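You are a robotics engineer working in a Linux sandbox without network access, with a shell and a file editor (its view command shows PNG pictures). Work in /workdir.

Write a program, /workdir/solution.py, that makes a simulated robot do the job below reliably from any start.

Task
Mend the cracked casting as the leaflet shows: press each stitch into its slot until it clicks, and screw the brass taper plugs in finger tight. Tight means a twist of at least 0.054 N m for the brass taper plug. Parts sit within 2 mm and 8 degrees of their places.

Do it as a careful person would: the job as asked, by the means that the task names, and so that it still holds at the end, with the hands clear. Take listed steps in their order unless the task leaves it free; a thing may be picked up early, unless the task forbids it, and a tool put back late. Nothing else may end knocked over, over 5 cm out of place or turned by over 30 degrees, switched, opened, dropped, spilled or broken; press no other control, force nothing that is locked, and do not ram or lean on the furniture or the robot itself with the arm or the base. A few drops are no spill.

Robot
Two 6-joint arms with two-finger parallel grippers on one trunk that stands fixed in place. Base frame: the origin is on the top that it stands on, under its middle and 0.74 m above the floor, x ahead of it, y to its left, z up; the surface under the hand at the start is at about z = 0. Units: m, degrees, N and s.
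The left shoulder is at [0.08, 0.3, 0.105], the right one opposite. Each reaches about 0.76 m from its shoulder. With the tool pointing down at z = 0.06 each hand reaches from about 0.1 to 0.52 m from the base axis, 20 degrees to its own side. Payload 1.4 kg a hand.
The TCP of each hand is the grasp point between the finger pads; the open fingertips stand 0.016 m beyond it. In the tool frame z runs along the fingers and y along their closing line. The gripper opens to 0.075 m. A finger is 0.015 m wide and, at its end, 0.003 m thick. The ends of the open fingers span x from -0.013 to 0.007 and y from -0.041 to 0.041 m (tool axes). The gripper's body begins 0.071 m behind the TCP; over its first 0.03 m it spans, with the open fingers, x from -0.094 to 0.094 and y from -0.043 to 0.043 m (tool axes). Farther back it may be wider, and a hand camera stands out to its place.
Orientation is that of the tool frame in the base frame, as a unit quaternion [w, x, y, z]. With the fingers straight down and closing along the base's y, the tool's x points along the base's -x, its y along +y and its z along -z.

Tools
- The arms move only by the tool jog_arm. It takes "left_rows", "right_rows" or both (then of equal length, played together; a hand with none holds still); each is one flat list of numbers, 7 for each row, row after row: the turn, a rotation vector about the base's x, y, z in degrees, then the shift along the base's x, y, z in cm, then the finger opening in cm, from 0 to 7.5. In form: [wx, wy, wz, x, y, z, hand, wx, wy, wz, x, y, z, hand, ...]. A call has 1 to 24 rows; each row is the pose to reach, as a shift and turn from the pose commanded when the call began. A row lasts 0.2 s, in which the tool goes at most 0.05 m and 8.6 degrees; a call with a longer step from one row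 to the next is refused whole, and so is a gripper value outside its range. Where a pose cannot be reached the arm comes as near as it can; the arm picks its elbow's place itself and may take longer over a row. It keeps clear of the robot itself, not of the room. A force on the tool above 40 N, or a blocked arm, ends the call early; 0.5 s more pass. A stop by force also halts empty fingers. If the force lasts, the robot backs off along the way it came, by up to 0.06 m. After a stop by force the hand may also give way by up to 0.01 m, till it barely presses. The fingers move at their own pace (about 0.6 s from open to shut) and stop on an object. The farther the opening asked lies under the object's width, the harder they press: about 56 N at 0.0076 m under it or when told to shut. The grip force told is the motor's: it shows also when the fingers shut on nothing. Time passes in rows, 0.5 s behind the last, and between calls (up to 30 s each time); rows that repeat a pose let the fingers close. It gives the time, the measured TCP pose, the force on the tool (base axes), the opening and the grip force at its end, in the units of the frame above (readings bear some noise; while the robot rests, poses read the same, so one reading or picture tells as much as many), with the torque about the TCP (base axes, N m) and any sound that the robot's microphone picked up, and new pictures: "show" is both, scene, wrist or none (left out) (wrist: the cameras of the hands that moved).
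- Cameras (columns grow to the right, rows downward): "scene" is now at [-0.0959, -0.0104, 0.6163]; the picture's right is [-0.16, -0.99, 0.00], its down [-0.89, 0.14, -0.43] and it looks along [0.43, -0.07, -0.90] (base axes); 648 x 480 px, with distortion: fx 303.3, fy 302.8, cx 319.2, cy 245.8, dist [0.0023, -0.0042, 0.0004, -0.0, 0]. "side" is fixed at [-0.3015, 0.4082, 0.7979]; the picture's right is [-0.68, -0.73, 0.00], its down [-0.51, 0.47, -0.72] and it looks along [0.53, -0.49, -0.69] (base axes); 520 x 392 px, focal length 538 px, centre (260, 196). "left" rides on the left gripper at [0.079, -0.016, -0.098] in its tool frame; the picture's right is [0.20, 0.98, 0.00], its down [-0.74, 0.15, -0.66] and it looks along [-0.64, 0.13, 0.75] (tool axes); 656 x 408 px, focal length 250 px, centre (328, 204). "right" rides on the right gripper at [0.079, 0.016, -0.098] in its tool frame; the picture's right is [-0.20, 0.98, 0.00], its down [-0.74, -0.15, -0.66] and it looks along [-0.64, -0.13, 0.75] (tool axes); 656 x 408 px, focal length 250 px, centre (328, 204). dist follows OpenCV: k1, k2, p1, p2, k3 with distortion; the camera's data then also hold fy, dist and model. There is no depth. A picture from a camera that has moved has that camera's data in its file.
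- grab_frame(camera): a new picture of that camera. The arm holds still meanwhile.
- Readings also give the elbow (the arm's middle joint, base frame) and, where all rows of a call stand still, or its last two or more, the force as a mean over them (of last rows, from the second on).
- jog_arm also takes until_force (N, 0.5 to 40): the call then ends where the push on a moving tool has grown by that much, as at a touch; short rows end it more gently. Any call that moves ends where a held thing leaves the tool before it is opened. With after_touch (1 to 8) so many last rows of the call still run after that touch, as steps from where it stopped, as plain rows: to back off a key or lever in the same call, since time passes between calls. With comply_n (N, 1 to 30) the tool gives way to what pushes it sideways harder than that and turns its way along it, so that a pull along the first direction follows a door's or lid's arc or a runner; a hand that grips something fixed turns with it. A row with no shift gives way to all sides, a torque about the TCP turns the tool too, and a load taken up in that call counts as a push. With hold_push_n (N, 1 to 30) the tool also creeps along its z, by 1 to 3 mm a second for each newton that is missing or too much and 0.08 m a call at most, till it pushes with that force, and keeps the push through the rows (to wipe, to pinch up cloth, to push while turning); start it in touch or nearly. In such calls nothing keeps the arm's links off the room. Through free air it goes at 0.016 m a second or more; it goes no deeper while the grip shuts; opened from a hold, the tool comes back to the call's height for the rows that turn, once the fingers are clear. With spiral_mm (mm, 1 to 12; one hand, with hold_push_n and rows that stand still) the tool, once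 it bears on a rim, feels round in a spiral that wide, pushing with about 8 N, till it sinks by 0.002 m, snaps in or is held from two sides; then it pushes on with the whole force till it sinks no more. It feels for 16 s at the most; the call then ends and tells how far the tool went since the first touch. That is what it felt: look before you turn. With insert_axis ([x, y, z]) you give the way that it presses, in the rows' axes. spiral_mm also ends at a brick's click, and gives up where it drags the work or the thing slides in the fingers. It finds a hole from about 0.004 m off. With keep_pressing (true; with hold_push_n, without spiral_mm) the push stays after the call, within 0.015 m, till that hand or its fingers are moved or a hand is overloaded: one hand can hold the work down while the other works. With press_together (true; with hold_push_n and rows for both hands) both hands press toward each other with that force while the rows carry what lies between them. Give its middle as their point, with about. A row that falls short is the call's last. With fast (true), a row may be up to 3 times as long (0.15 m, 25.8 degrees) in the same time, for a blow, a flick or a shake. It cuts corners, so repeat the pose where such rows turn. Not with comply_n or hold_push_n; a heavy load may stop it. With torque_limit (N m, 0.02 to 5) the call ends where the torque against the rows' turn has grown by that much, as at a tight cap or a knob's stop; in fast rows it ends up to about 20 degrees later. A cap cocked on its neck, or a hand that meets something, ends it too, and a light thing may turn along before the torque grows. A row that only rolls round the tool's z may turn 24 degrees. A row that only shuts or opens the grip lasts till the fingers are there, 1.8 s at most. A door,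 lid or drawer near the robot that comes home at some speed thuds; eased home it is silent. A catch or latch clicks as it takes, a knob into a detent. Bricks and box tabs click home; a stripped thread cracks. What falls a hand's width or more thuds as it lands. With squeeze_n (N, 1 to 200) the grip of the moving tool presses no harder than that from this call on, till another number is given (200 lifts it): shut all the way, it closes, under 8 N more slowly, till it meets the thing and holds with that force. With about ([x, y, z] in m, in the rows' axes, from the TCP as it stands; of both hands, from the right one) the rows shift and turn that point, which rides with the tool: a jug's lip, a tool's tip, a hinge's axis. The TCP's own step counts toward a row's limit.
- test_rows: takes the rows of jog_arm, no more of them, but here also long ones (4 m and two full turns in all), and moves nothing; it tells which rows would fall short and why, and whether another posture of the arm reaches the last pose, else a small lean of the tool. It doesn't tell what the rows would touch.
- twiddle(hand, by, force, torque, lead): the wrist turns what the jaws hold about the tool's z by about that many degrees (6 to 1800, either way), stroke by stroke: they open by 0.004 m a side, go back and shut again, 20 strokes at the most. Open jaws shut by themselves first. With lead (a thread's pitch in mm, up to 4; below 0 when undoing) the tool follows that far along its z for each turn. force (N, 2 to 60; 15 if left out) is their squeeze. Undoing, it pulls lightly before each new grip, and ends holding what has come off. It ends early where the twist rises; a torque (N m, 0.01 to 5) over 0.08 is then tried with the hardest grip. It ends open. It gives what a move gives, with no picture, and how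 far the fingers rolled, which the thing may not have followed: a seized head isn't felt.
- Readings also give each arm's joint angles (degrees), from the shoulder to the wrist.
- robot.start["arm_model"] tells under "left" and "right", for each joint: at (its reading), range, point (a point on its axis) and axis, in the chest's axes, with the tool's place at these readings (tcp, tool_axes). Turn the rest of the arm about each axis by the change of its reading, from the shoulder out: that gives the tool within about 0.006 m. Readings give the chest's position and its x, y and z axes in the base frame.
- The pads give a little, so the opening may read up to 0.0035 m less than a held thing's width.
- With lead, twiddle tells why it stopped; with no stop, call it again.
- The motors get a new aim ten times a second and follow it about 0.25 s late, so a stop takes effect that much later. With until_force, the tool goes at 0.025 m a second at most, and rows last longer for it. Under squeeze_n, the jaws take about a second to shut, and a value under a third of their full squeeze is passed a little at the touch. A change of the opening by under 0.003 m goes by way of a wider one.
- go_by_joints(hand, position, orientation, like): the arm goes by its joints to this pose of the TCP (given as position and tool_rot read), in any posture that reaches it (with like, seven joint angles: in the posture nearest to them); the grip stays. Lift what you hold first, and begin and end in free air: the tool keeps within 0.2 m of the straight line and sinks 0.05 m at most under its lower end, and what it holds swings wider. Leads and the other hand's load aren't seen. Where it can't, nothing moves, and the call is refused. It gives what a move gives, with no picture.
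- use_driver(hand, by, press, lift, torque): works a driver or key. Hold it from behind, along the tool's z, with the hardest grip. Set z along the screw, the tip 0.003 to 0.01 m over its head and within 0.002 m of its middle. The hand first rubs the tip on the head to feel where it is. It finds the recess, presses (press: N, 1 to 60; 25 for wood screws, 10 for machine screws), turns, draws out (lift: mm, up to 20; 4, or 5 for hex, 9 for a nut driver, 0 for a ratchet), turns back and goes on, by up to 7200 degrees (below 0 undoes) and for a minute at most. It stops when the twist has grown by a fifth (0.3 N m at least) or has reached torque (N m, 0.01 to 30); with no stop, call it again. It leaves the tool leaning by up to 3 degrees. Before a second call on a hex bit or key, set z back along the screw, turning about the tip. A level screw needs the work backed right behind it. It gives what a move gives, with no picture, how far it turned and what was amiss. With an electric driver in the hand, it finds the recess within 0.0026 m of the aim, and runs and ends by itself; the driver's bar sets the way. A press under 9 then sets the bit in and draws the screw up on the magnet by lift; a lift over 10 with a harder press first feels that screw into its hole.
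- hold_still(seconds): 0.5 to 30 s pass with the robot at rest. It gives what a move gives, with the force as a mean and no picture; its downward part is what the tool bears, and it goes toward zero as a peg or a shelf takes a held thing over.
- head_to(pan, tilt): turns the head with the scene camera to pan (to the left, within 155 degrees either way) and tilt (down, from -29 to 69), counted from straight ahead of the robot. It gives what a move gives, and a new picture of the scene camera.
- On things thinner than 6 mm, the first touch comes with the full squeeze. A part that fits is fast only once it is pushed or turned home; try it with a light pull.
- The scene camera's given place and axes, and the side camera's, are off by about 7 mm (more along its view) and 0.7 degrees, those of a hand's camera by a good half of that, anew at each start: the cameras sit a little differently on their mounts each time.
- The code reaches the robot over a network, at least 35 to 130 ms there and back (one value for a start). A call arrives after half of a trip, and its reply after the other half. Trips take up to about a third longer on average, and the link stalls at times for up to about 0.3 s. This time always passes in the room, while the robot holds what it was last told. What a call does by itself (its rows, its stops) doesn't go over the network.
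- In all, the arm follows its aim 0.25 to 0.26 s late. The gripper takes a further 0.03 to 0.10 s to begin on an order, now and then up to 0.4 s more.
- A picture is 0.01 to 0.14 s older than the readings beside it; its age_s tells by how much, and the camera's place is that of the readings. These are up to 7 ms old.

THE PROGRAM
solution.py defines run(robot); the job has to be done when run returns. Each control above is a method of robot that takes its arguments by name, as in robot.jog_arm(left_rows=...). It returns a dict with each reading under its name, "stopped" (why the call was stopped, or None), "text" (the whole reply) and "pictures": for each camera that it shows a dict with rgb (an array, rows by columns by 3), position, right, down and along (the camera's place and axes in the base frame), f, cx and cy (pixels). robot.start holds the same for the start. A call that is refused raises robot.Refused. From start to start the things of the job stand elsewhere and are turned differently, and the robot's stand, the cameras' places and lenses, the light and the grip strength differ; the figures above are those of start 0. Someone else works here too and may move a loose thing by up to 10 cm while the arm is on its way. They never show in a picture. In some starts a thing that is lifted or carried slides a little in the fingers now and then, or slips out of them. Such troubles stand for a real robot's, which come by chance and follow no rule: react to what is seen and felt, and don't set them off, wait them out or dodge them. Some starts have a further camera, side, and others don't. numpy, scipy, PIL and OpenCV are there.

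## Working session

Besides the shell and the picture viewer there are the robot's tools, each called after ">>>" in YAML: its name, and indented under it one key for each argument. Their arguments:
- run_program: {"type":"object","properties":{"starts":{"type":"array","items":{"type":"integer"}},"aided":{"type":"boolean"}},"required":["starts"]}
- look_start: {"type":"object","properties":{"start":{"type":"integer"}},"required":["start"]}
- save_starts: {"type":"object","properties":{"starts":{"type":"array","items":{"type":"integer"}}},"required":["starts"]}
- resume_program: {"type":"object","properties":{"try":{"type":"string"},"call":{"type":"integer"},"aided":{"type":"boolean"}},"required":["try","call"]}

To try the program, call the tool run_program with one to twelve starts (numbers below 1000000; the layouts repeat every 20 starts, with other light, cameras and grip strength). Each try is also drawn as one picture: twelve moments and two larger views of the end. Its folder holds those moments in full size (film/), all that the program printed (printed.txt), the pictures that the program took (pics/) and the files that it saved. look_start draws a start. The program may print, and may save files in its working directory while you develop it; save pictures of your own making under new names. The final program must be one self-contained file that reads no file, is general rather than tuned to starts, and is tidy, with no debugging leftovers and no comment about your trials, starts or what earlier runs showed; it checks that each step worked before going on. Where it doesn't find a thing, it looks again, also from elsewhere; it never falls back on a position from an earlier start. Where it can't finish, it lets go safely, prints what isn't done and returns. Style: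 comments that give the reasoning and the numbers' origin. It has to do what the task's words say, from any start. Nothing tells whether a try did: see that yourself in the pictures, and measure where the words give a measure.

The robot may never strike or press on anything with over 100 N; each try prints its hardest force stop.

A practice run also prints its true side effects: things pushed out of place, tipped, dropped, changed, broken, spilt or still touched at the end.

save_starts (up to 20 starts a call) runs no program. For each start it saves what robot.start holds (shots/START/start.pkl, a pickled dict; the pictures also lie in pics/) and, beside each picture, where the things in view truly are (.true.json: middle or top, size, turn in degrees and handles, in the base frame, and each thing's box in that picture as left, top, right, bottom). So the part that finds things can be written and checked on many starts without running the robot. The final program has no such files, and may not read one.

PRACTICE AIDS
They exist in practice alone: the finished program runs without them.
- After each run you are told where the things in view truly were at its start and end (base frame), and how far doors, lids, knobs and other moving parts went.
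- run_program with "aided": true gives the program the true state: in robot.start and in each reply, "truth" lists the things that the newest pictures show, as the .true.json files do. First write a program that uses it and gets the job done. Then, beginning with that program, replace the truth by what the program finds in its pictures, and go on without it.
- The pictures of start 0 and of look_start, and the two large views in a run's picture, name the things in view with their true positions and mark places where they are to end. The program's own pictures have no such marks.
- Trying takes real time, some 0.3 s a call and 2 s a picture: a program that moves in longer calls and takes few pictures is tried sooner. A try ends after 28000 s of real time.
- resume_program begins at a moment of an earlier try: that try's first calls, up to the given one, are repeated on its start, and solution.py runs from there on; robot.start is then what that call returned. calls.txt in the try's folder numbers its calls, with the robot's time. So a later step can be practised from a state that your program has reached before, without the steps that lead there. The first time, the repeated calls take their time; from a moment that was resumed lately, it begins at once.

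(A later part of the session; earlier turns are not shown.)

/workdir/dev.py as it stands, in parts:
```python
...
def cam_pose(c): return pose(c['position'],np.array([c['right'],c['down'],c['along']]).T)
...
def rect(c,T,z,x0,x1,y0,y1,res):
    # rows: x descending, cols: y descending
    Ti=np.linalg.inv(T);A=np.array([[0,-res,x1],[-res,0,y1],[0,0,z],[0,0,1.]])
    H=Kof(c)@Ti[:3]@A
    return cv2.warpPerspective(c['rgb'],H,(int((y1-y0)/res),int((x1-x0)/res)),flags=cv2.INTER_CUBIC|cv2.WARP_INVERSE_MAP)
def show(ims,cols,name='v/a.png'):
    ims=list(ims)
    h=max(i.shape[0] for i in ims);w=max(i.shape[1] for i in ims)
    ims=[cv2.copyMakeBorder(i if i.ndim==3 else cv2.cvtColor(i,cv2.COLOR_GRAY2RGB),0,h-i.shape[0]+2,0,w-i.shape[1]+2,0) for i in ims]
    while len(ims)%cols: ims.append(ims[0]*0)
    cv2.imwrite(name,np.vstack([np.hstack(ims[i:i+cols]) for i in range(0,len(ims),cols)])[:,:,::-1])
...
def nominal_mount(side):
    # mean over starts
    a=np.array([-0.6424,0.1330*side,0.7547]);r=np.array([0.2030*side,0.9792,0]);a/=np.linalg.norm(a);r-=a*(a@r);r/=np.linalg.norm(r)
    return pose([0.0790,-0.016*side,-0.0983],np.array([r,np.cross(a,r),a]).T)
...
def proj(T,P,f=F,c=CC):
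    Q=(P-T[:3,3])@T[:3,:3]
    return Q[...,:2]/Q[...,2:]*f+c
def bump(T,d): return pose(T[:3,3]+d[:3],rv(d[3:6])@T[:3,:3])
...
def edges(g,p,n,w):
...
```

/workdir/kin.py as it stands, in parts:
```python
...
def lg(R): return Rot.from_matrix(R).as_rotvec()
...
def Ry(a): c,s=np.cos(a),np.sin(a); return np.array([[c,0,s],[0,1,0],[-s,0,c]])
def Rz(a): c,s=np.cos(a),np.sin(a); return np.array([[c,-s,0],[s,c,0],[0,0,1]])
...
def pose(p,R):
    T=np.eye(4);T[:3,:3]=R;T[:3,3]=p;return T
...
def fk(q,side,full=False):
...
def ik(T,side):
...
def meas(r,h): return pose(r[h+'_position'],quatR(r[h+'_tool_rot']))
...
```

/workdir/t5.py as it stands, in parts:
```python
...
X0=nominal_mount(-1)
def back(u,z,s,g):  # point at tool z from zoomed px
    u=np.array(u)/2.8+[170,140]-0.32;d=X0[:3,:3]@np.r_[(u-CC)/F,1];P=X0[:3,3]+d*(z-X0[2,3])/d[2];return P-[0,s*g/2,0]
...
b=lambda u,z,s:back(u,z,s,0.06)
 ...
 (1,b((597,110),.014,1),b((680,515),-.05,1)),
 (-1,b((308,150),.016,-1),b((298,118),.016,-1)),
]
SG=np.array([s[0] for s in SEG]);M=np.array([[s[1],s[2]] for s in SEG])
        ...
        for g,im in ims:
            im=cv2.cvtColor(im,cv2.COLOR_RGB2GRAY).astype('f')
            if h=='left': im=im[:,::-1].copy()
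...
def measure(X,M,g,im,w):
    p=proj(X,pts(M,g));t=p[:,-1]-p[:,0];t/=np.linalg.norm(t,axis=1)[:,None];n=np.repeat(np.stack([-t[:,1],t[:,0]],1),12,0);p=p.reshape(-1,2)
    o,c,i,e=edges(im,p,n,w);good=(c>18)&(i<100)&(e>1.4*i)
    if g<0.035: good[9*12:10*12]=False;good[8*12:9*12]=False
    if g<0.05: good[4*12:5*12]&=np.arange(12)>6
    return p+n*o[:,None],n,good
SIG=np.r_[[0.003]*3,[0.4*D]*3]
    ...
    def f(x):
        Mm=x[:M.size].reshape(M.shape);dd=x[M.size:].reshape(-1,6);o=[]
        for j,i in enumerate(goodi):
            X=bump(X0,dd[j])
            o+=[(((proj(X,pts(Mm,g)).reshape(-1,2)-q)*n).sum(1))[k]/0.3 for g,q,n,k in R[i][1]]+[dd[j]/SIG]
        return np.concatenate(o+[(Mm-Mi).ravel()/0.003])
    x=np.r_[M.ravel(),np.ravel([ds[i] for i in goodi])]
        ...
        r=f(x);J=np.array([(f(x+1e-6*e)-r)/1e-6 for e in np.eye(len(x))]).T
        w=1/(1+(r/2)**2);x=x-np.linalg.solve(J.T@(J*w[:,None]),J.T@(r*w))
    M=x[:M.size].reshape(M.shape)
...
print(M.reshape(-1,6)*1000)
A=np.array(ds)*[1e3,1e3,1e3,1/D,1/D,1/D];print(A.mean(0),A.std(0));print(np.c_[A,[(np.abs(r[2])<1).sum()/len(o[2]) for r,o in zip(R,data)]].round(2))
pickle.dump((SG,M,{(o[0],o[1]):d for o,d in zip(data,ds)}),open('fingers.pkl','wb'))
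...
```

View /workdir/v/a.png

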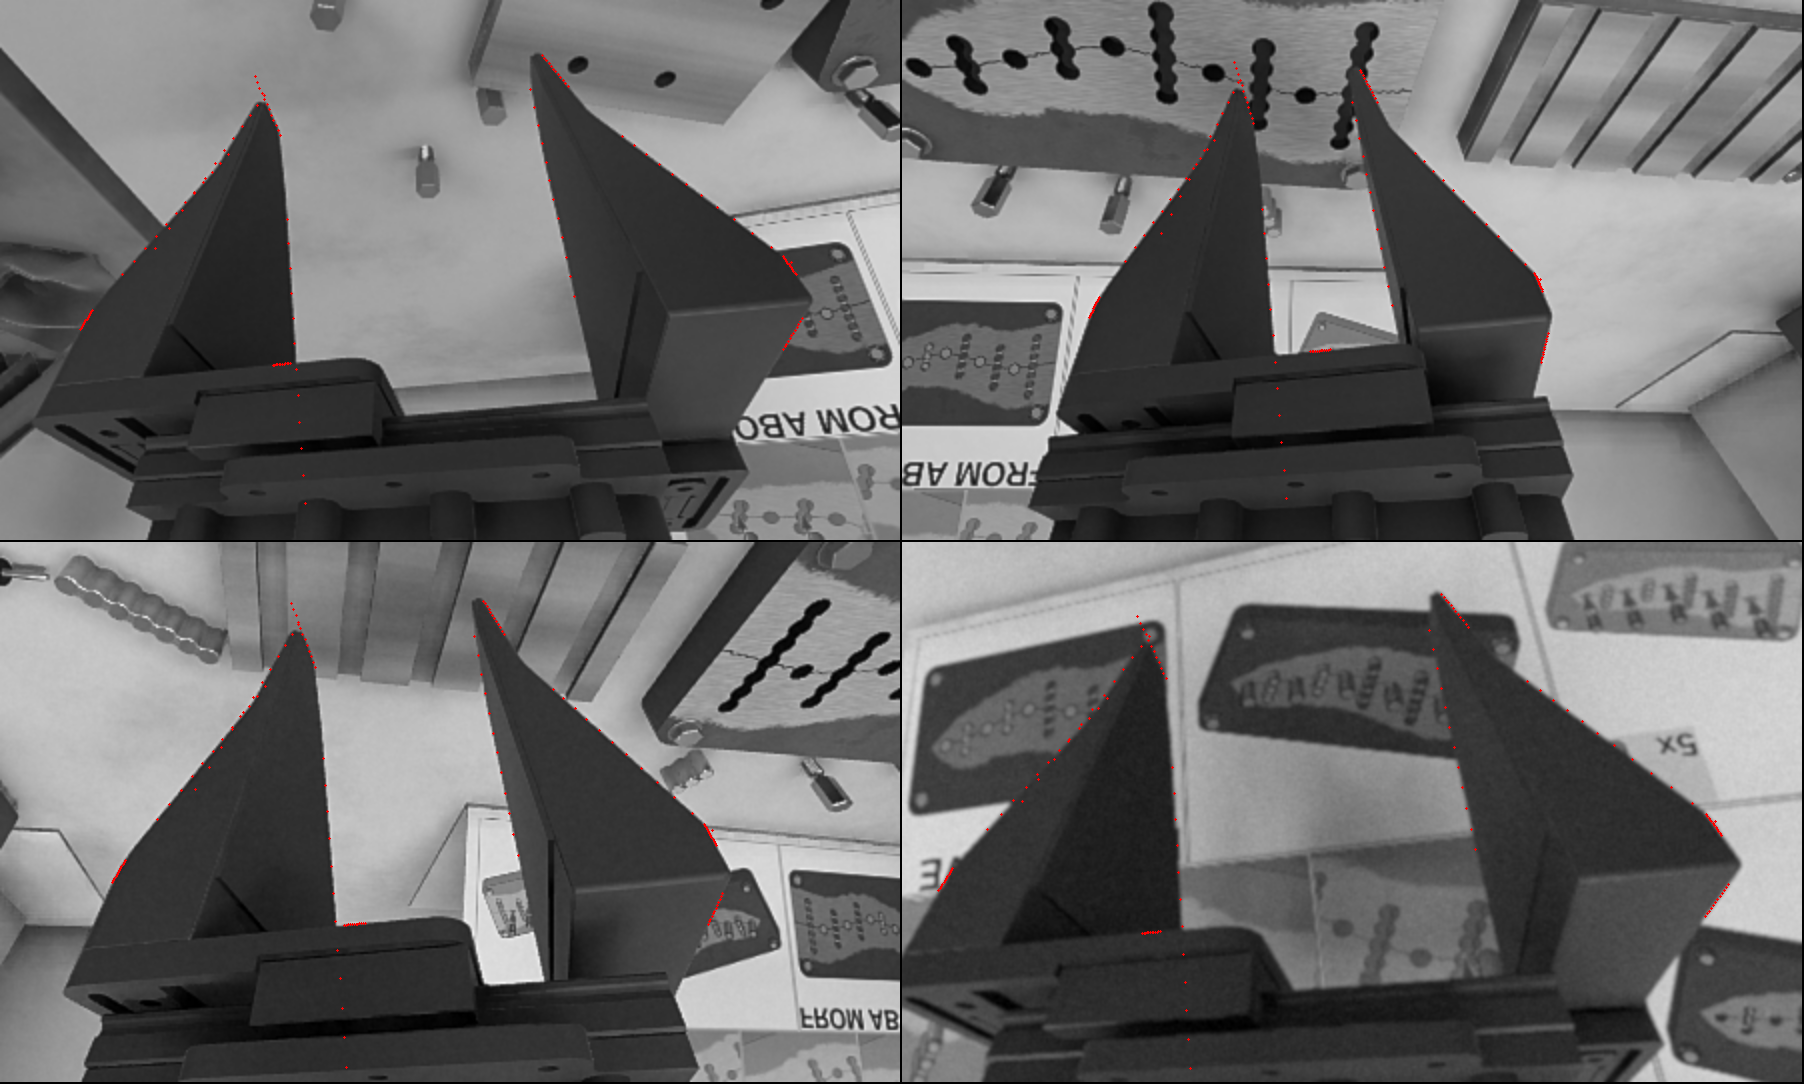

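```bash
cd /workdir; python3 - <<'EOF'
s=open('t5.py').read()
s=s.replace("(-1,b((308,150),.016,-1),b((298,118),.016,-1)),","(-1,b((308,150),.016,-1),b((299,122),.016,-1)),(-1,b((293,110),.018,-1),b((284,111),.018,-1)),(1,b((605,55),.018,1),b((596,56),.018,1)),")
s=s.replace("data=[]","XA=bump(X0,pickle.load(open('fingers.pkl','rb'))[2][(7,'right')]);U0=proj(X0,M+(SG[:,None,None]*np.array([0,0.03,0])));U0t=U0[:,1]-U0[:,0];U0t/=np.linalg.norm(U0t,axis=1)[:,None]\nM=(M+SG[:,None,None]*np.array([0,0.03,0])-X0[:3,3])@X0[:3,:3]@XA[:3,:3].T+XA[:3,3]-SG[:,None,None]*np.array([0,0.03,0])\ndata=[]")
s=s.replace("[(Mm-Mi).ravel()/0.003]","[(Mm-Mi).ravel()/0.003,((proj(bump(X0,dd[goodi.index(14)]),Mm+SG[:,None,None]*np.array([0,0.03,0]))-U0)*U0t[:,None]).sum(2).ravel()/2]")
s=s.replace("w=1/(1+(r/2)**2);","w=1/(1+(r/2)**2);w[-M.size-M.size//3:]=1;w[-M.size//3:]=100;")
s=s.replace("return p+n*o[:,None],n,good","good[11*12:]&=np.arange(24)%4==1\n    return p+n*o[:,None],n,good")
s=s.replace(";print(np.c_[A",";0 and print(np.c_[A")
open('t5.py','w').write(s)
EOF
python3 t5.py
```

```text
0 40 0.15830167680509505 0.7911707944676745
1 40 0.11278713177637906 0.8744272734332531
2 40 0.10054994770494773 0.906938584153774
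3 40 0.09744525737538073 0.9250483933410762
4 40 0.08960473237675837 0.9458877786318217
5 40 0.08833058157895558 0.9454950799507995
6 40 0.08837377396016527 0.9453497309761721
7 40 0.08800366266144104 0.9448758360882602
8 40 0.08832964177931271 0.9451233571593267
[[  6.9496  -4.0586  11.2438   6.912   -7.8616 -10.6488]
 [  7.1019  -9.422  -15.4195   6.9895 -22.54   -47.0064]
 [  5.772  -24.4809 -50.1476   5.6383 -24.6143 -65.6267]
 [-46.0721  -2.6243 -30.6071  -7.2713  -0.4618  12.0641]
 [  6.9634  33.3718 -63.5113   6.6241  19.8535 -63.131 ]
 [  6.3774   6.8931 -10.0299   6.4013   3.0606  11.0522]
 [  6.648   24.2089 -52.3588   6.6866   8.8264 -15.8412]
 [  6.296   24.9083 -60.0074   6.3386  24.8753 -54.9094]
 [-40.9502  24.5128 -61.2193   4.1294  24.6324 -61.3215]
 [ -5.4121  -1.1277  14.2912 -58.4389   2.2223 -43.8017]
 [ -4.2457  -0.7749  15.5179   3.0116  -0.7255  15.6801]
 [  6.3702  -1.0438  15.5785   7.7625  -2.3344  14.5396]
 [  6.2952   2.1407  16.1552   8.9992  -0.0074  12.4697]]
[ 0.4353 -0.1219  0.0133  0.2435  0.1448 -0.0505] [3.9405 2.9655 3.8081 0.5368 0.8456 0.8061]
```

```bash
cd /workdir; cat > cast.py <<'EOF'
from dev import *
SG,FM,MOUNTS=pickle.load(open('fingers.pkl','rb'))
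def mount(i,h):
    X=bump(nominal_mount(-1),MOUNTS[(i,h)])
    if h=='left':
        Fy=np.diag([1,-1,1,1.]);Fx=np.diag([-1,1,1,1.]);X=Fy@X@Fx
        X=X@pose([0,0,0],Ry(1/F))  # flip about 327.5
    return X
FING=np.array([[7,-0.5,16.5],[7,3,16.5],[-5,-0.5,16.5],[-5,3,16.5],[7,7.5,-11],[-60,-0.5,-45],[-60,25,-60],[7,25.5,-52],[7,25.5,-70],[7,-0.5,-70]])/1000
def hand_mask(X,side,g,grow=3):
    m=np.zeros((408,656),np.uint8)
    for s in (-1,1):
        for part in (FING[[0,1,2,3,4]].tolist()+[[0.007,-0.0005,-0.011],[-0.029,-0.0005,-0.011],[-0.029,0.007,-0.011]],FING[4:].tolist()+[[0.007,-0.0005,-0.011],[-0.029,-0.0005,-0.011]]):
            P=np.array(part)*[1,s,1]+[0,s*g/2,0]
            cv2.fillConvexPoly(m,cv2.convexHull(np.round(proj(X,P)).astype(np.int32)),1)
    P=np.array([[0.007,y,z] for y in(-.065,.065) for z in(-.062,-.12)])
    cv2.fillConvexPoly(m,cv2.convexHull(np.round(proj(X,P)).astype(np.int32)),1)
    return cv2.dilate(m,np.ones((2*grow+1,)*2,np.uint8))>0
NL=[7,5,5,3,3]
PAR0=np.array([4,98.6,6.8,56.6,-5.6,14.6,-4.4,-27.4,8.8,-69.4, 8,77.6,0.4,35.6,-8.4,-6.4,2.4,-48.4,11.6,-90.4, 10.5,5.4,4.8])/1000
def contour(par):
    P=[];N=[];I=[]
    for k in range(5):
        for j in range(NL[k]):
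            c=par[2*k:2*k+2]+[(j-(NL[k]-1)/2)*par[20],0]
            an=[60,90,120,240,270,300]+([150,180,210] if j==0 else [])+([-30,0,30] if j==NL[k]-1 else [])
            for a in an: n=np.array([np.cos(a*D),np.sin(a*D)]);P.append(c+n*par[21]);N.append(n);I.append(k)
    for k in range(5):
        for a in range(15,360,30): n=np.array([np.cos(a*D),np.sin(a*D)]);P.append(par[10+2*k:12+2*k]+n*par[22]);N.append(n);I.append(5+k)
    z=np.zeros((len(P),1));return np.c_[P,z],np.c_[N,z],np.array(I)
def cmeasure(Tc,par,g,mask,w,f=F):
    P,N,I=contour(par);p=proj(Tc,P,f);t=proj(Tc,P+1e-4*np.c_[-N[:,1],N[:,0],N[:,2]],f)-p;n=np.c_[t[:,1],-t[:,0]];n/=np.linalg.norm(n,axis=1)[:,None]
    n*=np.sign(((proj(Tc,P+1e-4*N,f)-p)*n).sum(1))[:,None]
    ins=(p[:,0]>4)&(p[:,0]<651)&(p[:,1]>4)&(p[:,1]<403)&(((P-Tc[:3,3])@Tc[:3,2])>0.02)
    pi=np.clip(np.round(p).astype(int),0,[655,407]);vis=ins&~mask[pi[:,1],pi[:,0]]
    o,c,i,e=edges(g,p,n,w);k=vis&(c>25)&(e>1.7*i)
    return p+n*o[:,None],n,k,vis,o
def cfit(Tc,par,g,mask,ws,f=F):
    P=contour(par)[0];T0=Tc;d=np.zeros(6);S=np.r_[[0.03]*3,[6*D]*3]
    for w in ws:
        q,n,k,vis,o=cmeasure(bump(T0,d),par,g,mask,w,f)
        fn=lambda d:np.r_[((proj(bump(T0,d),P,f)-q)*n).sum(1)[k]/max(0.3,w/4),d/S]
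        r=least_squares(fn,d,loss='cauchy',x_scale=S,max_nfev=15);d=r.x
    Tc=bump(T0,d);q,n,k,vis,o=cmeasure(Tc,par,g,mask,2,f)
    return Tc,(k&(np.abs(o)<0.7)).sum(),vis.sum()
def coarse(Tc,par,rgb,mask):
    res=0.0015;c=dict(rgb=rgb,f=F,cx=328,cy=204)
    g=cv2.cvtColor(rgb,cv2.COLOR_RGB2GRAY).astype('f');bh=cv2.morphologyEx(g,cv2.MORPH_CLOSE,np.ones((31,31),np.uint8));dk=np.clip((1-g/(bh+1)-0.45)*4,0,1)*~mask
    c['rgb']=dk.astype('f');im=rect(c,Tc,0,-0.13,0.13,-0.19,0.19,res)
    out=[]
    for sc in (0.88,0.94,1,1.06,1.12):
        for a in np.arange(-9,9.1,3):
            t=np.zeros((70,160),'f');R=Rz(a*D)[:2,:2]*sc
            C=[par[2*k:2*k+2]+[(j-(NL[k]-1)/2)*par[20],0] for k in range(5) for j in range(NL[k])]+list(par[10:20].reshape(5,2))
            for p in C:
                p=R@p;cv2.circle(t,(int(16*(80-p[1]/res)),int(16*(35-p[0]/res))),int(16*0.0052*sc/res),1,-1,cv2.LINE_AA,4)
            t=t-cv2.GaussianBlur(t,(0,0),5);t/=np.linalg.norm(t)
            r=cv2.matchTemplate(im,t,cv2.TM_CCORR);_,v,_,l=cv2.minMaxLoc(r)
            out.append((v,sc,a,np.array([0.13-(l[1]+35)*res,0.19-(l[0]+80)*res,0])))
    out.sort(key=lambda o:-o[0]);Ts=[]
    for v,sc,a,p in out[:4]:
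        R=Rz(-a*D);Ts.append(pose(R@(Tc[:3,3]-p)/sc,R@Tc[:3,:3]))
    return Ts
EOF
cat > t6.py <<'EOF'
from cast import *
import sys
CP={0:(0.234,-0.174),3:(0.244,-0.084),7:(0.279,-0.189),10:(0.238,-0.179)}
out=[]
for s in CP:
    L=pickle.load(open(f'runs/003_start{s}/log.pkl','rb'))
    for li,l in enumerate(L):
        if l['tag']!='cal': continue
        h=l['h'];r=l['r'];X=mount(s,h);rgb=r['pictures'][h]['rgb'];m=hand_mask(X,0,r[h+'_finger_gap'])
        Tc=pose([-CP[s][0],-CP[s][1],-0.025],np.eye(3))@meas(r,h)@X
        g=cv2.cvtColor(rgb,cv2.COLOR_RGB2GRAY).astype('f')
        T,n,v=max((cfit(T,PAR0,g,m,[7,5,4,3,2]) for T in coarse(Tc,PAR0,rgb,m)),key=lambda o:o[1])
        out.append(dict(s=s,h=h,li=li,T=T,n=n,v=v,g=g,m=m,r={k:v for k,v in r.items() if k!='pictures'},cam={k:v for k,v in r['pictures'][h].items() if k!='rgb'},cmd=l['cmd']))
        print(f'{n}/{v}',end=' ')
    print()
pickle.dump(out,open('cal.pkl','wb'))
EOF
time python3 t6.py
```

```text
118/228 116/220 108/189 97/171 126/228 109/192 128/218 123/228 113/228 125/228 122/228 128/228 103/187 109/213 97/206 99/180 86/132 102/195 102/178 124/225 122/225 101/177 127/228 123/228 94/157 87/143 110/192 128/217 99/181 102/182 103/180 100/185 99/164 88/142 99/155 95/172 106/181 93/169 97/176 86/143 114/189 99/166 121/216 133/228 90/149 149/228 145/224 118/188 126/201 73/131 106/151 146/228 141/220 132/208 129/210 159/228 157/228 107/170 143/228 
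125/187 165/224 167/222 160/228 135/204 158/225 106/175 135/199 123/202 145/228 167/228 149/210 159/228 118/173 161/228 138/202 150/222 154/228 160/228 154/224 93/133 139/207 159/228 117/174 144/228 176/228 170/222 133/218 110/170 150/228 163/228 114/176 112/151 101/139 158/224 124/167 77/100 91/110 95/121 138/170 143/180 133/149 92/120 104/158 144/215 212/228 207/217 194/211 164/201 125/148 167/188 185/207 206/216 90/224 196/205 179/217 159/186 159/175 186/207 
158/192 196/228 195/222 213/224 157/191 157/184 145/167 201/216 136/156 106/134 103/126 161/175 160/198 144/180 137/169 197/224 124/164 153/188 187/216 178/195 155/173 110/118 89/89 171/199 164/189 185/216 185/228 193/228 156/191 144/188 163/187 178/212 192/214 129/150 110/125 105/136 160/197 118/146 106/132 106/117 86/97 154/158 167/180 136/149 206/224 132/144 130/175 136/156 71/76 200/220 154/172 148/175 193/207 208/228 132/152 222/228 210/217 148/156 154/162 
171/228 168/216 151/223 160/228 135/180 120/163 115/153 160/228 160/216 152/204 167/228 179/228 176/211 131/155 111/144 176/209 166/228 167/228 150/211 94/127 111/158 160/213 130/184 147/197 94/120 158/228 114/156 182/222 196/228 176/228 199/228 209/227 112/161 113/154 166/228 116/172 152/200 132/185 135/192 137/194 166/221 142/205 160/228 182/225 116/147 198/228 184/219 160/197 177/228 176/228 150/198 161/212 164/212 126/147 124/158 193/228 191/228 180/217 156/192 
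real	0m33.177s
user	0m32.442s
sys	0m1.006s
```

```bash
cd /workdir; cat > t7.py <<'EOF'
from cast import *
C=pickle.load(open('cal.pkl','rb'));C=[c for c in C if c['n']>0.5*c['v']]
keys=sorted({(c['s'],c['h']) for c in C});par=PAR0.copy()
ex=np.zeros((len(keys),5))  # df, dcx, dcy, k1, radius bias
def res(T,par,e,q,n):
    pp=par.copy();pp[21:]+=e[4]*1e-3;P=contour(pp)[0] if isinstance(pp,np.ndarray) else None
    return P
P0=contour(par)[0];dP=np.array([(contour(par+1e-4*e)[0]-P0)/1e-4 for e in np.eye(23)])
def model(T,par,e):
    pp=par-PAR0;pp[21:]+=e[4]*1e-3;P=P0+np.tensordot(pp,dP,1)
    Q=(P-T[:3,3])@T[:3,:3];u=Q[:,:2]/Q[:,2:];u=u*(1+e[3]*1e-2*(u**2).sum(1))[:,None]
    return u*(F+e[0])+CC+e[1:3]
for it in range(7):
    ng=23+ex.size;H=np.zeros((ng,ng));b=np.zeros(ng);back=[];allr=[]
    for c in C:
        j=keys.index((c['s'],c['h']));q,n,k,vis,o=cmeasure(c['T'],par,c['g'],c['m'],2.5)
        f=lambda d,dp,de:((model(bump(c['T'],d),par+dp,ex[j]+de)-q)*n).sum(1)[k]/0.3
        z6,z23,z5=np.zeros(6),np.zeros(23),np.zeros(5);r=f(z6,z23,z5);allr.append(r)
        A=np.array([(f(1e-6*e,z23,z5)-r)/1e-6 for e in np.eye(6)]).T;B=np.zeros((len(r),ng))
        B[:,:23]=np.array([(f(z6,1e-6*e,z5)-r)/1e-6 for e in np.eye(23)]).T
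        B[:,23+5*j:28+5*j]=np.array([(f(z6,z23,1e-3*e)-r)/1e-3 for e in np.eye(5)]).T
        w=np.sqrt(1/(1+(r/1.5)**2));A*=w[:,None];B*=w[:,None];r=r*w
        Ai=np.linalg.pinv(A);Bp=B-A@(Ai@B);H+=Bp.T@Bp;b+=Bp.T@r;back.append((Ai@r,Ai@B))
    pr=np.r_[[1e3]*23,np.tile([.1,.1,.1,1,10],len(keys))]**2;pr[[0,1,9,3]]=1e12;pr[3]=1e6;pr[8]=1e6
    x=np.r_[par-PAR0,ex.ravel()];H+=np.diag(pr);b+=pr*x
    g=np.zeros(ng);g[8]=1;g[0]=-1
    # gauge: slots' y equal to 42 mm steps; rotation is fixed by slot direction
    dx=-np.linalg.solve(H,b);par+=dx[:23];ex+=dx[23:].reshape(ex.shape)
    for c,(a,Bm) in zip(C,back): c['T']=bump(c['T'],-a-Bm@dx)
    print(it,np.median(np.abs(np.concatenate(allr)))*0.3)
print(par*1000);print(keys);print(ex)
pickle.dump((C,par,ex,keys),open('cal2.pkl','wb'))
acc=[]
for s in (0,3,7,10):
  a=0;n=0
  for c in C:
    if c['s']==s and c['T'][2,3]<0.21:
        im=rect(dict(rgb=np.dstack([c['g'],~c['m'],~c['m']]).astype('f'),f=F,cx=328,cy=204),c['T'],0,-0.045,0.05,-0.11,0.12,0.00012) 
        k=(im[...,1]>0.99);a=a+im[...,0]*k;n=n+k
  acc.append((a/np.maximum(n,1)).astype('u1'))
show(acc[2:3],1)
EOF
time python3 t7.py
```

```text
0 0.4528280589729541
1 0.1781584345542109
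2 0.17183928028774287
3 0.17512242504533523
4 0.18140557494296974
5 0.1798397120658545
6 0.17688746213232293
[  4.      98.6      6.0237  56.6113  -5.9847  14.6517  -5.0051 -27.3353   7.9948 -69.4      8.0226  77.6      0.0314  35.6343  -8.9861  -6.3268   2.0061 -48.3498
  10.9362 -90.4672  10.4936   4.8133   4.7721]
[(0, 'left'), (0, 'right'), (3, 'left'), (3, 'right'), (7, 'left'), (7, 'right'), (10, 'left'), (10, 'right')]
[[-3.052   0.792  -3.7024  0.0549 -0.0885]
 [-3.6499 -0.5366 -2.4287 -0.0727 -0.2194]
 [-2.4932 -0.7681 -1.472  -0.2147  0.1765]
 [-3.7255 -0.5175 -2.6641  0.032  -0.0545]
 [-2.4646 -0.0135 -0.9247 -0.2631  0.0835]
 [-2.7145 -0.2853 -0.8291 -0.2618  0.1225]
 [-1.6994 -1.0788  0.0582 -0.34   -0.0248]
 [-3.3386 -0.8582 -1.7433 -0.0539 -0.0013]]
real	0m9.456s
user	0m11.733s
sys	0m0.729s
```

View /workdir/v/a.png

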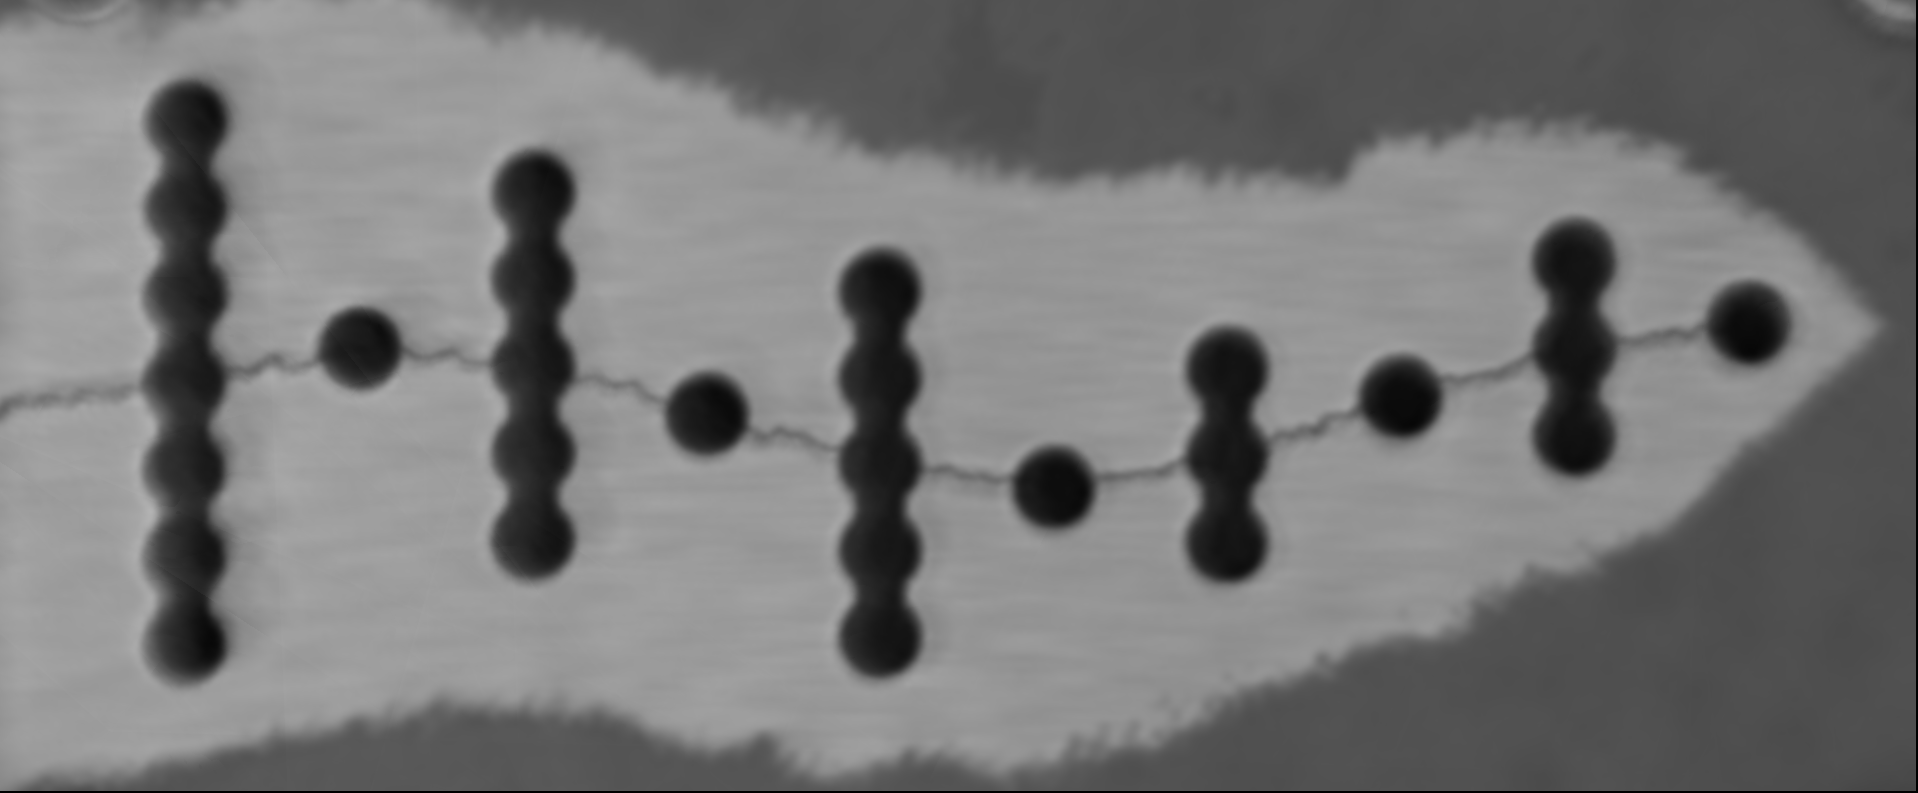

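```bash
cd /workdir; sed -i 's/^PAR0=.*/PAR0=np.array([4,98.5,6,56.5,-6,14.5,-5,-27.5,8,-69.5, 8,77.5,0,35.5,-9,-6.5,2,-48.5,11,-90.5, 10.5,5.0,5.0])\/1000/' cast.py
python3 - <<'EOF'
s=open('t7.py').read()
s=s.replace("pp[21:]+=e[4]*1e-3;P=P0","P=P0").replace("*n).sum(1)[k]/0.3","*n).sum(1)[k]/0.3+(ex[j]+de)[4]/0.3")
s=s.replace("pr[[0,1,9,3]]=1e12;pr[3]=1e6;pr[8]=1e6","pr[:21]=1e14")
s=s.replace("[.1,.1,.1,1,10]","eval(sys.argv[1])").replace("from cast","import sys\nfrom cast")
s=s.split("acc=[]")[0]
open('t7.py','w').write(s)
EOF
python3 t7.py "[.1,.1,.1,1000,1]" | tail -12;  python3 t7.py "[1000,1000,1000,1000,1]" | tail -12
cat > t8.py <<'EOF'
from cast import *
C,par,ex,keys=pickle.load(open('cal2.pkl','rb'))
CP={0:(0.234,-0.174),3:(0.244,-0.084),7:(0.279,-0.189),10:(0.238,-0.179)}
def grav(q,side):
    T,P,A=fk(q,side,True);g=np.array([0,0,-9.81])
    ms=[(1.47,(P[1]+P[2])/2,1),(0.98,(P[2]+P[3])/2,2),(0.47,P[3]*0.4+P[4]*0.6,3),(0.4,P[4],4),(0.7,T[:3,3]+T[:3,:3]@[-0.035,0,-0.09],5)]
    return np.array([sum(np.cross(c-P[j],m*g)@A[j] for m,c,k in ms if k>=j) for j in range(6)])
if __name__=='__main__':
  for s,h in keys:
    cs=[c for c in C if c['s']==s and c['h']==h];sd=1 if h=='left' else -1
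    X=mount(s,h);Q=[ik(cam_pose(c['cam'])@np.linalg.inv(np.mean([np.linalg.inv(meas(c['r'],h))@cam_pose(c['cam']) for c in cs],0)),sd) for c in cs];G=[grav(q,sd) for q in Q]
    dr=[np.sign(b-a) for a,b in zip([Q[0]]+Q,Q)]
    def f(x):
        o=[];Tc=pose(np.r_[CP[s],0.025]+x[:3],Rz(x[3]*D))
        for c,q,g,d in zip(cs,Q,G,dr):
            T=fk(q+x[4:10]+x[10:16]*g+x[16:22]*d+x[28:34]*np.tanh(g/0.05),sd)@bump(X,x[22:28]);E=Tc@c['T']
            Xi=np.linalg.inv(bump(X,x[22:28]));T=T@Xi;E=E@Xi
            o.append(np.r_[(T[:3,3]-E[:3,3])/0.0005,lg(T[:3,:3]@E[:3,:3].T)/(0.25*D)])
        return np.r_[np.ravel(o),x/S]
    S=np.r_[.02,.02,.01,0.01,[3]*6,[0.001,1,1,3,3,3],[0.5]*6,[.001]*3,[.5*D]*3,[1e-3]*6]
    r=least_squares(f,np.zeros(34),x_scale=S,loss='soft_l1');x=r.x;e=r.fun[:-34].reshape(-1,6)*[.5,.5,.5,.25,.25,.25]
    print(s,h,'cast',x[:3]*1000+np.r_[CP[s],0.025]*1000,'off',x[4:10].round(2),'\n  compl',x[10:16].round(2),'backl',x[16:22].round(2),'mount',(x[22:28]*[1e3,1e3,1e3,1/D,1/D,1/D]).round(2),'\n  rms',e.std(0).round(2),'G',np.mean(G,0).round(2),np.std(G,0).round(2))
EOF
python3 t8.py
```

```text
6 0.08683996839987537
[  4.      98.5      6.      56.5     -6.      14.5     -5.     -27.5      8.     -69.5      8.      77.5      0.      35.5     -9.      -6.5      2.     -48.5
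  11.     -90.5     10.5      5.3087   5.2676]
[(0, 'left'), (0, 'right'), (3, 'left'), (3, 'right'), (7, 'left'), (7, 'right'), (10, 'left'), (10, 'right')]
[[-1.2767 -0.7673 -1.2458 -0.     -0.7018]
 [-1.5019 -0.2069 -1.426  -0.0001 -0.8467]
 [-1.168  -0.7204 -1.7478 -0.     -0.3641]
 [-1.4831 -0.4215 -1.5373 -0.0001 -0.6503]
 [-0.8193 -0.5537 -1.3215 -0.     -0.3842]
 [-1.0685 -0.0451 -1.1788 -0.0001 -0.4438]
 [-0.7124 -0.5323 -0.9011 -0.     -0.5147]
 [-0.9223 -0.3099 -0.992  -0.0001 -0.5588]]
6 0.06896105408709118
[  4.      98.5      6.      56.5     -6.      14.5     -5.     -27.5      8.     -69.5      8.      77.5      0.      35.5     -9.      -6.5      2.     -48.5
  11.     -90.5     10.5      5.3167   5.2795]
[(0, 'left'), (0, 'right'), (3, 'left'), (3, 'right'), (7, 'left'), (7, 'right'), (10, 'left'), (10, 'right')]
[[-0.     -0.     -0.     -0.0001 -0.6726]
 [ 0.     -0.     -0.     -0.0001 -0.8084]
 [ 0.     -0.     -0.     -0.     -0.356 ]
 [ 0.     -0.     -0.     -0.0001 -0.6026]
 [-0.     -0.     -0.     -0.     -0.3736]
 [ 0.     -0.     -0.     -0.0001 -0.4254]
 [ 0.     -0.     -0.     -0.     -0.4913]
 [ 0.     -0.     -0.     -0.     -0.5359]]
0 left cast [ 245.4552 -179.1504   22.6445] off [-0.77 -0.71 -4.68 -1.12 -0.76 -0.01] 
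  compl [ 0.    0.06  1.13 -0.11  0.37  0.02] backl [ 0.03 -0.21 -0.15 -0.12 -0.17 -0.14] mount [-0.77 -0.23 -0.11  0.11 -0.04  0.16] 
  rms [0.88 0.51 1.06 0.17 0.14 0.22] G [ 0.   10.09  5.4   0.36  0.03 -0.  ] [0.   0.8  0.14 0.12 0.05 0.01]
0 right cast [ 246.3625 -181.3606   25.3559] off [ 0.65 -0.36 -1.07 -1.3   1.58  0.21] 
  compl [0.   0.05 0.17 0.37 0.32 0.8 ] backl [-0.07 -0.04 -0.   -0.11 -0.13 -0.22] mount [-0.71  0.25 -1.67 -0.09 -0.17 -0.17] 
  rms [0.54 0.49 0.67 0.26 0.17 0.21] G [ 0.    5.28  5.01 -0.06  0.01  0.  ] [0.   1.49 0.22 0.19 0.11 0.01]
3 left cast [235.9373 -82.4831  16.8242] off [-0.12  2.26 -4.02  1.26  2.5  -0.38] 
  compl [-0.   -0.06  0.77  0.88  2.75  0.83] backl [-0.24 -0.1  -0.09 -0.28 -0.37 -0.8 ] mount [ 0.31 -0.63 -0.1   0.03  0.07  0.34] 
  rms [1.3  1.12 0.67 0.55 0.56 0.54] G [ 0.    7.92  5.32  0.26  0.07 -0.  ] [0.   1.44 0.16 0.15 0.1  0.01]
3 right cast [239.2299 -78.0165  16.4817] off [ 0.01 -0.54 -0.86 -1.62 -0.32  4.01] 
  compl [ 0.    0.1   0.56  0.79  1.1  -0.46] backl [-0.21 -0.09 -0.11 -0.4  -0.53 -0.72] mount [-0.97  0.32 -0.72 -0.08 -0.16 -0.2 ] 
  rms [1.31 1.78 1.25 0.51 0.41 0.5 ] G [ 0.    5.78  5.16  0.09  0.05 -0.  ] [0.   1.85 0.21 0.21 0.1  0.01]
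7 left cast [ 309.9612 -181.4195   17.6856] off [ 0.12  0.89 -0.18 -4.79  0.9  -0.68] 
  compl [ 0.    0.05 -0.02 -0.05  1.13  0.33] backl [-0.07 -0.01  0.15 -0.03 -0.12 -0.22] mount [ 0.56 -0.52 -0.78  0.15 -0.12  0.24] 
  rms [0.87 0.51 1.12 0.13 0.14 0.22] G [ 0.    9.85  5.41  0.38  0.03 -0.  ] [0.   1.21 0.15 0.15 0.11 0.01]
7 right cast [ 301.6812 -180.0904   23.5713] off [-0.15 -0.62  0.8  -3.83 -0.25  1.02] 
  compl [ 0.    0.    0.05  0.22  0.1  -1.71] backl [-0.   -0.05 -0.03 -0.11 -0.13 -0.25] mount [-0.67  0.29 -2.83 -0.19 -0.13 -0.16] 
  rms [0.51 0.7  0.51 0.25 0.2  0.16] G [ 0.    5.12  5.13  0.06  0.01 -0.  ] [0.   1.66 0.18 0.19 0.11 0.01]
10 left cast [ 240.2442 -181.1545   23.8592] off [-0.23 -0.47 -0.56  0.11  0.56  0.2 ] 
  compl [-0.    0.15  0.11  0.67  1.21  0.78] backl [ 0.04 -0.14  0.02 -0.15 -0.12 -0.22] mount [ 0.46 -0.76 -2.41  0.14 -0.17  0.39] 
  rms [0.89 0.87 1.36 0.18 0.2  0.24] G [ 0.    9.21  5.34  0.31  0.07 -0.  ] [0.   1.15 0.15 0.16 0.1  0.01]
10 right cast [ 244.8423 -183.2806   24.3618] off [ 0.2  -0.43  0.32 -1.93  0.89 -1.87] 
  compl [ 0.    0.01  0.07  0.63 -0.01 -5.29] backl [-0.03 -0.05 -0.04 -0.12 -0.18 -0.22] mount [-0.5   0.21 -3.37 -0.09 -0.09 -0.21] 
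  rms [0.5  0.56 0.55 0.24 0.16 0.18] G [ 0.    4.61  5.05 -0.02  0.05 -0.  ] [0.   1.82 0.23 0.23 0.1  0.01]
```

```bash
cd /workdir; cat >> dev.py <<'EOF'
LIN=np.where(np.arange(256)/255<0.04045,np.arange(256)/255/12.92,((np.arange(256)/255+0.055)/1.055)**2.4).astype('f')
def lum(rgb): return LIN[rgb]@np.array([.3,.59,.11],'f')*255
EOF
sed -i "s/im=cv2.cvtColor(im,cv2.COLOR_RGB2GRAY).astype('f')/im=lum(im)/; s/good=(c>18)&(i<100)&(e>1.4\*i)/good=(c>7)\&(i<35)\&(e>2*i)/" t5.py; python3 t5.py | tail -15
sed -i "s/k=vis&(c>25)&(e>1.7\*i)/k=vis\&(c>10)\&(e>2.5*i)/; s/10.5,5.0,5.0/10.5,5.3,5.3/" cast.py
sed -i "s/g=cv2.cvtColor(rgb,cv2.COLOR_RGB2GRAY).astype('f')/g=lum(rgb)/" t6.py; python3 t6.py | cut -c1-200; python3 t7.py "[1000,1000,1000,1000,1]" | tail -12; python3 t8.py
```

```text
8 40 0.08855209512464854 0.9307457547538931
[[  7.1051  -4.1387  11.689    6.9374  -8.0234 -10.0766]
 [  7.1545  -9.5576 -14.8828   6.9949 -22.7338 -46.4963]
 [  5.8454 -24.6257 -49.6951   5.7443 -24.7399 -65.2045]
 [-46.0398  -2.5522 -30.171   -7.2791  -0.4384  12.6218]
 [  7.6952  33.4291 -63.4138   6.7679  19.8053 -62.7522]
 [  6.6155   6.9105  -9.746    6.6589   3.0864  11.2909]
 [  6.7856  24.2335 -51.9811   6.9155   8.8359 -15.5305]
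 [  6.4924  24.8935 -59.685    6.5328  24.8725 -54.5823]
 [-40.7086  24.5179 -60.9421   4.3423  24.5906 -61.0346]
 [ -5.5127  -1.1918  14.9846 -58.2715   2.1472 -43.4732]
 [ -4.2184  -0.7623  16.067    3.0038  -0.7595  16.2908]
 [  6.5862  -0.9992  15.8826   7.7225  -2.4594  15.2459]
 [  6.7315   2.1054  16.1585   9.784   -0.0996  11.9774]]
[ 0.4138 -0.1213  0.0237  0.2933  0.2529 -0.0951] [4.1058 2.8503 3.9043 0.6449 1.0491 0.8007]
228/228 220/220 190/190 172/172 227/228 191/192 218/218 227/228 228/228 228/228 228/228 228/228 187/187 213/213 206/206 180/180 132/132 195/195 177/177 225/225 225/225 176/177 228/228 228/228 155/155 
187/188 224/224 222/222 228/228 206/206 225/225 173/174 199/199 202/202 227/228 228/228 208/208 227/228 174/174 228/228 200/201 222/222 228/228 228/228 223/223 133/133 207/207 228/228 176/176 228/228 
191/192 227/228 221/223 224/224 186/190 183/184 166/168 214/216 158/159 135/135 126/126 175/175 196/198 180/180 168/168 224/225 163/163 187/188 214/216 195/196 175/176 119/120 91/91 198/199 190/190 21
228/228 216/216 223/223 228/228 180/180 163/163 154/154 227/228 216/216 205/205 228/228 228/228 210/210 155/155 146/146 210/210 228/228 228/228 211/211 127/127 158/158 212/213 181/184 199/199 120/120 
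6 0.08159380657571316
[  4.      98.5      6.      56.5     -6.      14.5     -5.     -27.5      8.     -69.5      8.      77.5      0.      35.5     -9.      -6.5      2.     -48.5
  11.     -90.5     10.5      5.2566   5.2495]
[(0, 'left'), (0, 'right'), (3, 'left'), (3, 'right'), (7, 'left'), (7, 'right'), (10, 'left'), (10, 'right')]
[[ 0.     -0.     -0.     -0.     -0.2097]
 [ 0.     -0.     -0.     -0.0001 -0.2363]
 [ 0.     -0.     -0.     -0.     -0.1821]
 [ 0.     -0.     -0.     -0.     -0.1936]
 [ 0.     -0.     -0.     -0.     -0.1849]
 [ 0.     -0.     -0.     -0.     -0.1896]
 [ 0.     -0.     -0.     -0.     -0.189 ]
 [ 0.     -0.     -0.     -0.     -0.1908]]
0 left cast [ 245.102  -179.3062   22.3398] off [-0.69 -0.67 -4.84 -1.05 -0.67  0.07] 
  compl [-0.    0.06  1.15 -0.19  0.55  0.09] backl [ 0.03 -0.21 -0.15 -0.12 -0.15 -0.15] mount [-0.66 -0.14 -0.13  0.17 -0.11  0.1 ] 
  rms [0.9  0.53 1.04 0.15 0.13 0.22] G [ 0.   10.09  5.4   0.36  0.03 -0.  ] [0.   0.8  0.14 0.12 0.05 0.01]
0 right cast [ 246.521  -181.3969   25.3928] off [ 0.63 -0.39 -1.12 -1.25  1.59  0.27] 
  compl [0.   0.06 0.17 0.39 0.29 0.51] backl [-0.07 -0.05 -0.   -0.1  -0.14 -0.23] mount [-0.68  0.29 -1.75 -0.08 -0.19 -0.18] 
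  rms [0.57 0.5  0.64 0.26 0.16 0.19] G [ 0.    5.3   5.01 -0.06  0.01  0.  ] [0.   1.48 0.21 0.19 0.11 0.01]
3 left cast [235.9456 -82.0993  16.4954] off [-0.14  2.09 -3.52  1.2   2.52 -0.39] 
  compl [ 0.   -0.05  0.7   0.96  2.78  0.88] backl [-0.24 -0.1  -0.09 -0.28 -0.39 -0.81] mount [ 0.27 -0.6  -0.06  0.03  0.02  0.33] 
  rms [1.32 1.11 0.68 0.54 0.52 0.54] G [ 0.    7.92  5.32  0.26  0.07 -0.  ] [0.   1.44 0.16 0.15 0.1  0.01]
3 right cast [239.1596 -77.9045  16.7427] off [ 0.02 -0.55 -0.9  -1.59 -0.33  4.14] 
  compl [-0.    0.1   0.56  0.78  1.03 -0.28] backl [-0.22 -0.1  -0.11 -0.4  -0.52 -0.73] mount [-0.97  0.41 -0.93 -0.03 -0.19 -0.25] 
  rms [1.32 1.84 1.21 0.51 0.4  0.5 ] G [ 0.    5.78  5.16  0.09  0.05 -0.  ] [0.   1.85 0.21 0.21 0.1  0.01]
7 left cast [ 310.2245 -180.9418   17.5011] off [ 0.09  0.68  0.03 -4.94  0.94 -0.69] 
  compl [ 0.    0.06 -0.02  0.02  1.42  0.39] backl [-0.07 -0.01  0.14 -0.03 -0.12 -0.23] mount [ 0.48 -0.48 -0.79  0.14 -0.15  0.23] 
  rms [0.8  0.5  1.23 0.12 0.15 0.22] G [ 0.    9.85  5.41  0.38  0.03 -0.  ] [0.   1.21 0.15 0.15 0.11 0.01]
7 right cast [ 301.5421 -179.9371   23.4903] off [-0.1  -0.65  0.76 -3.85 -0.23  1.11] 
  compl [-0.    0.01  0.07  0.2   0.06 -1.19] backl [-0.01 -0.05 -0.02 -0.11 -0.13 -0.25] mount [-0.66  0.32 -3.11 -0.14 -0.19 -0.18] 
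  rms [0.53 0.68 0.56 0.24 0.2  0.16] G [ 0.    5.12  5.13  0.06  0.01 -0.  ] [0.   1.66 0.18 0.19 0.11 0.01]
10 left cast [ 239.837  -181.2312   23.9403] off [-0.16 -0.54 -0.51  0.08  0.58  0.3 ] 
  compl [0.   0.15 0.12 0.71 1.35 0.89] backl [ 0.04 -0.14  0.01 -0.15 -0.11 -0.23] mount [ 0.3  -0.74 -2.36  0.14 -0.16  0.39] 
  rms [0.94 0.88 1.37 0.17 0.18 0.25] G [ 0.    9.21  5.34  0.31  0.07 -0.  ] [0.   1.15 0.15 0.16 0.1  0.01]
10 right cast [ 244.8771 -183.2606   24.1705] off [ 0.2  -0.43  0.29 -1.98  0.91 -1.79] 
  compl [-0.    0.02  0.09  0.61 -0.09 -4.68] backl [-0.03 -0.05 -0.04 -0.12 -0.18 -0.22] mount [-0.54  0.23 -3.59 -0.07 -0.12 -0.22] 
  rms [0.45 0.55 0.46 0.24 0.15 0.18] G [ 0.    4.61  5.05 -0.02  0.05 -0.  ] [0.   1.82 0.23 0.23 0.1  0.01]
```

```bash
cd /workdir; cat > t9.py <<'EOF'
from cast import *
import json,glob
C,par,ex,keys=pickle.load(open('cal2.pkl','rb'))
CT={0:(0.245,-0.18),3:(0.24,-0.08),7:(0.30,-0.18),10:(0.24,-0.18)}
def truth(i):
    T={}
    for f in glob.glob(f'shots/{i}/pics/*.true.json'):
        for t in json.load(open(f))['things']: T[(t['name'],tuple(t['centre']))]=t
    return list(T.values())
if __name__=='__main__':
  P=[];S=[]
  for s in CT:
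    L=pickle.load(open(f'runs/003_start{s}/log.pkl','rb'));p=[];st=[]
    for c in C:
        if c['s']!=s: continue
        T=pose([*CT[s],0.024],np.eye(3))@c['T'];rgb=L[c['li']]['r']['pictures'][c['h']]['rgb']
        for t in truth(s):
            if 'stitch' not in t['name'] and 'brass' not in t['name']: continue
            z=(t['centre']-T[:3,3])@T[:3,2];u=proj(T,np.array(t['centre'])).astype(int)
            if z>0.05 and 45<u[0]<610 and 35<u[1]<300 and not c['m'][u[1],u[0]]:
                im=cv2.getRectSubPix(rgb,(80,80),(float(u[0]),float(u[1])))
                (p if 'brass' in t['name'] else st).append((z,cv2.resize(im,None,fx=3,fy=3,interpolation=cv2.INTER_CUBIC)))
    p.sort(key=lambda a:a[0]);st.sort(key=lambda a:a[0]);P+=[a[1] for a in p[:10:2]]+[a[1] for a in st[:6:2]]
  show(P,8)
EOF
python3 t9.py
```

```text
(no output)
```

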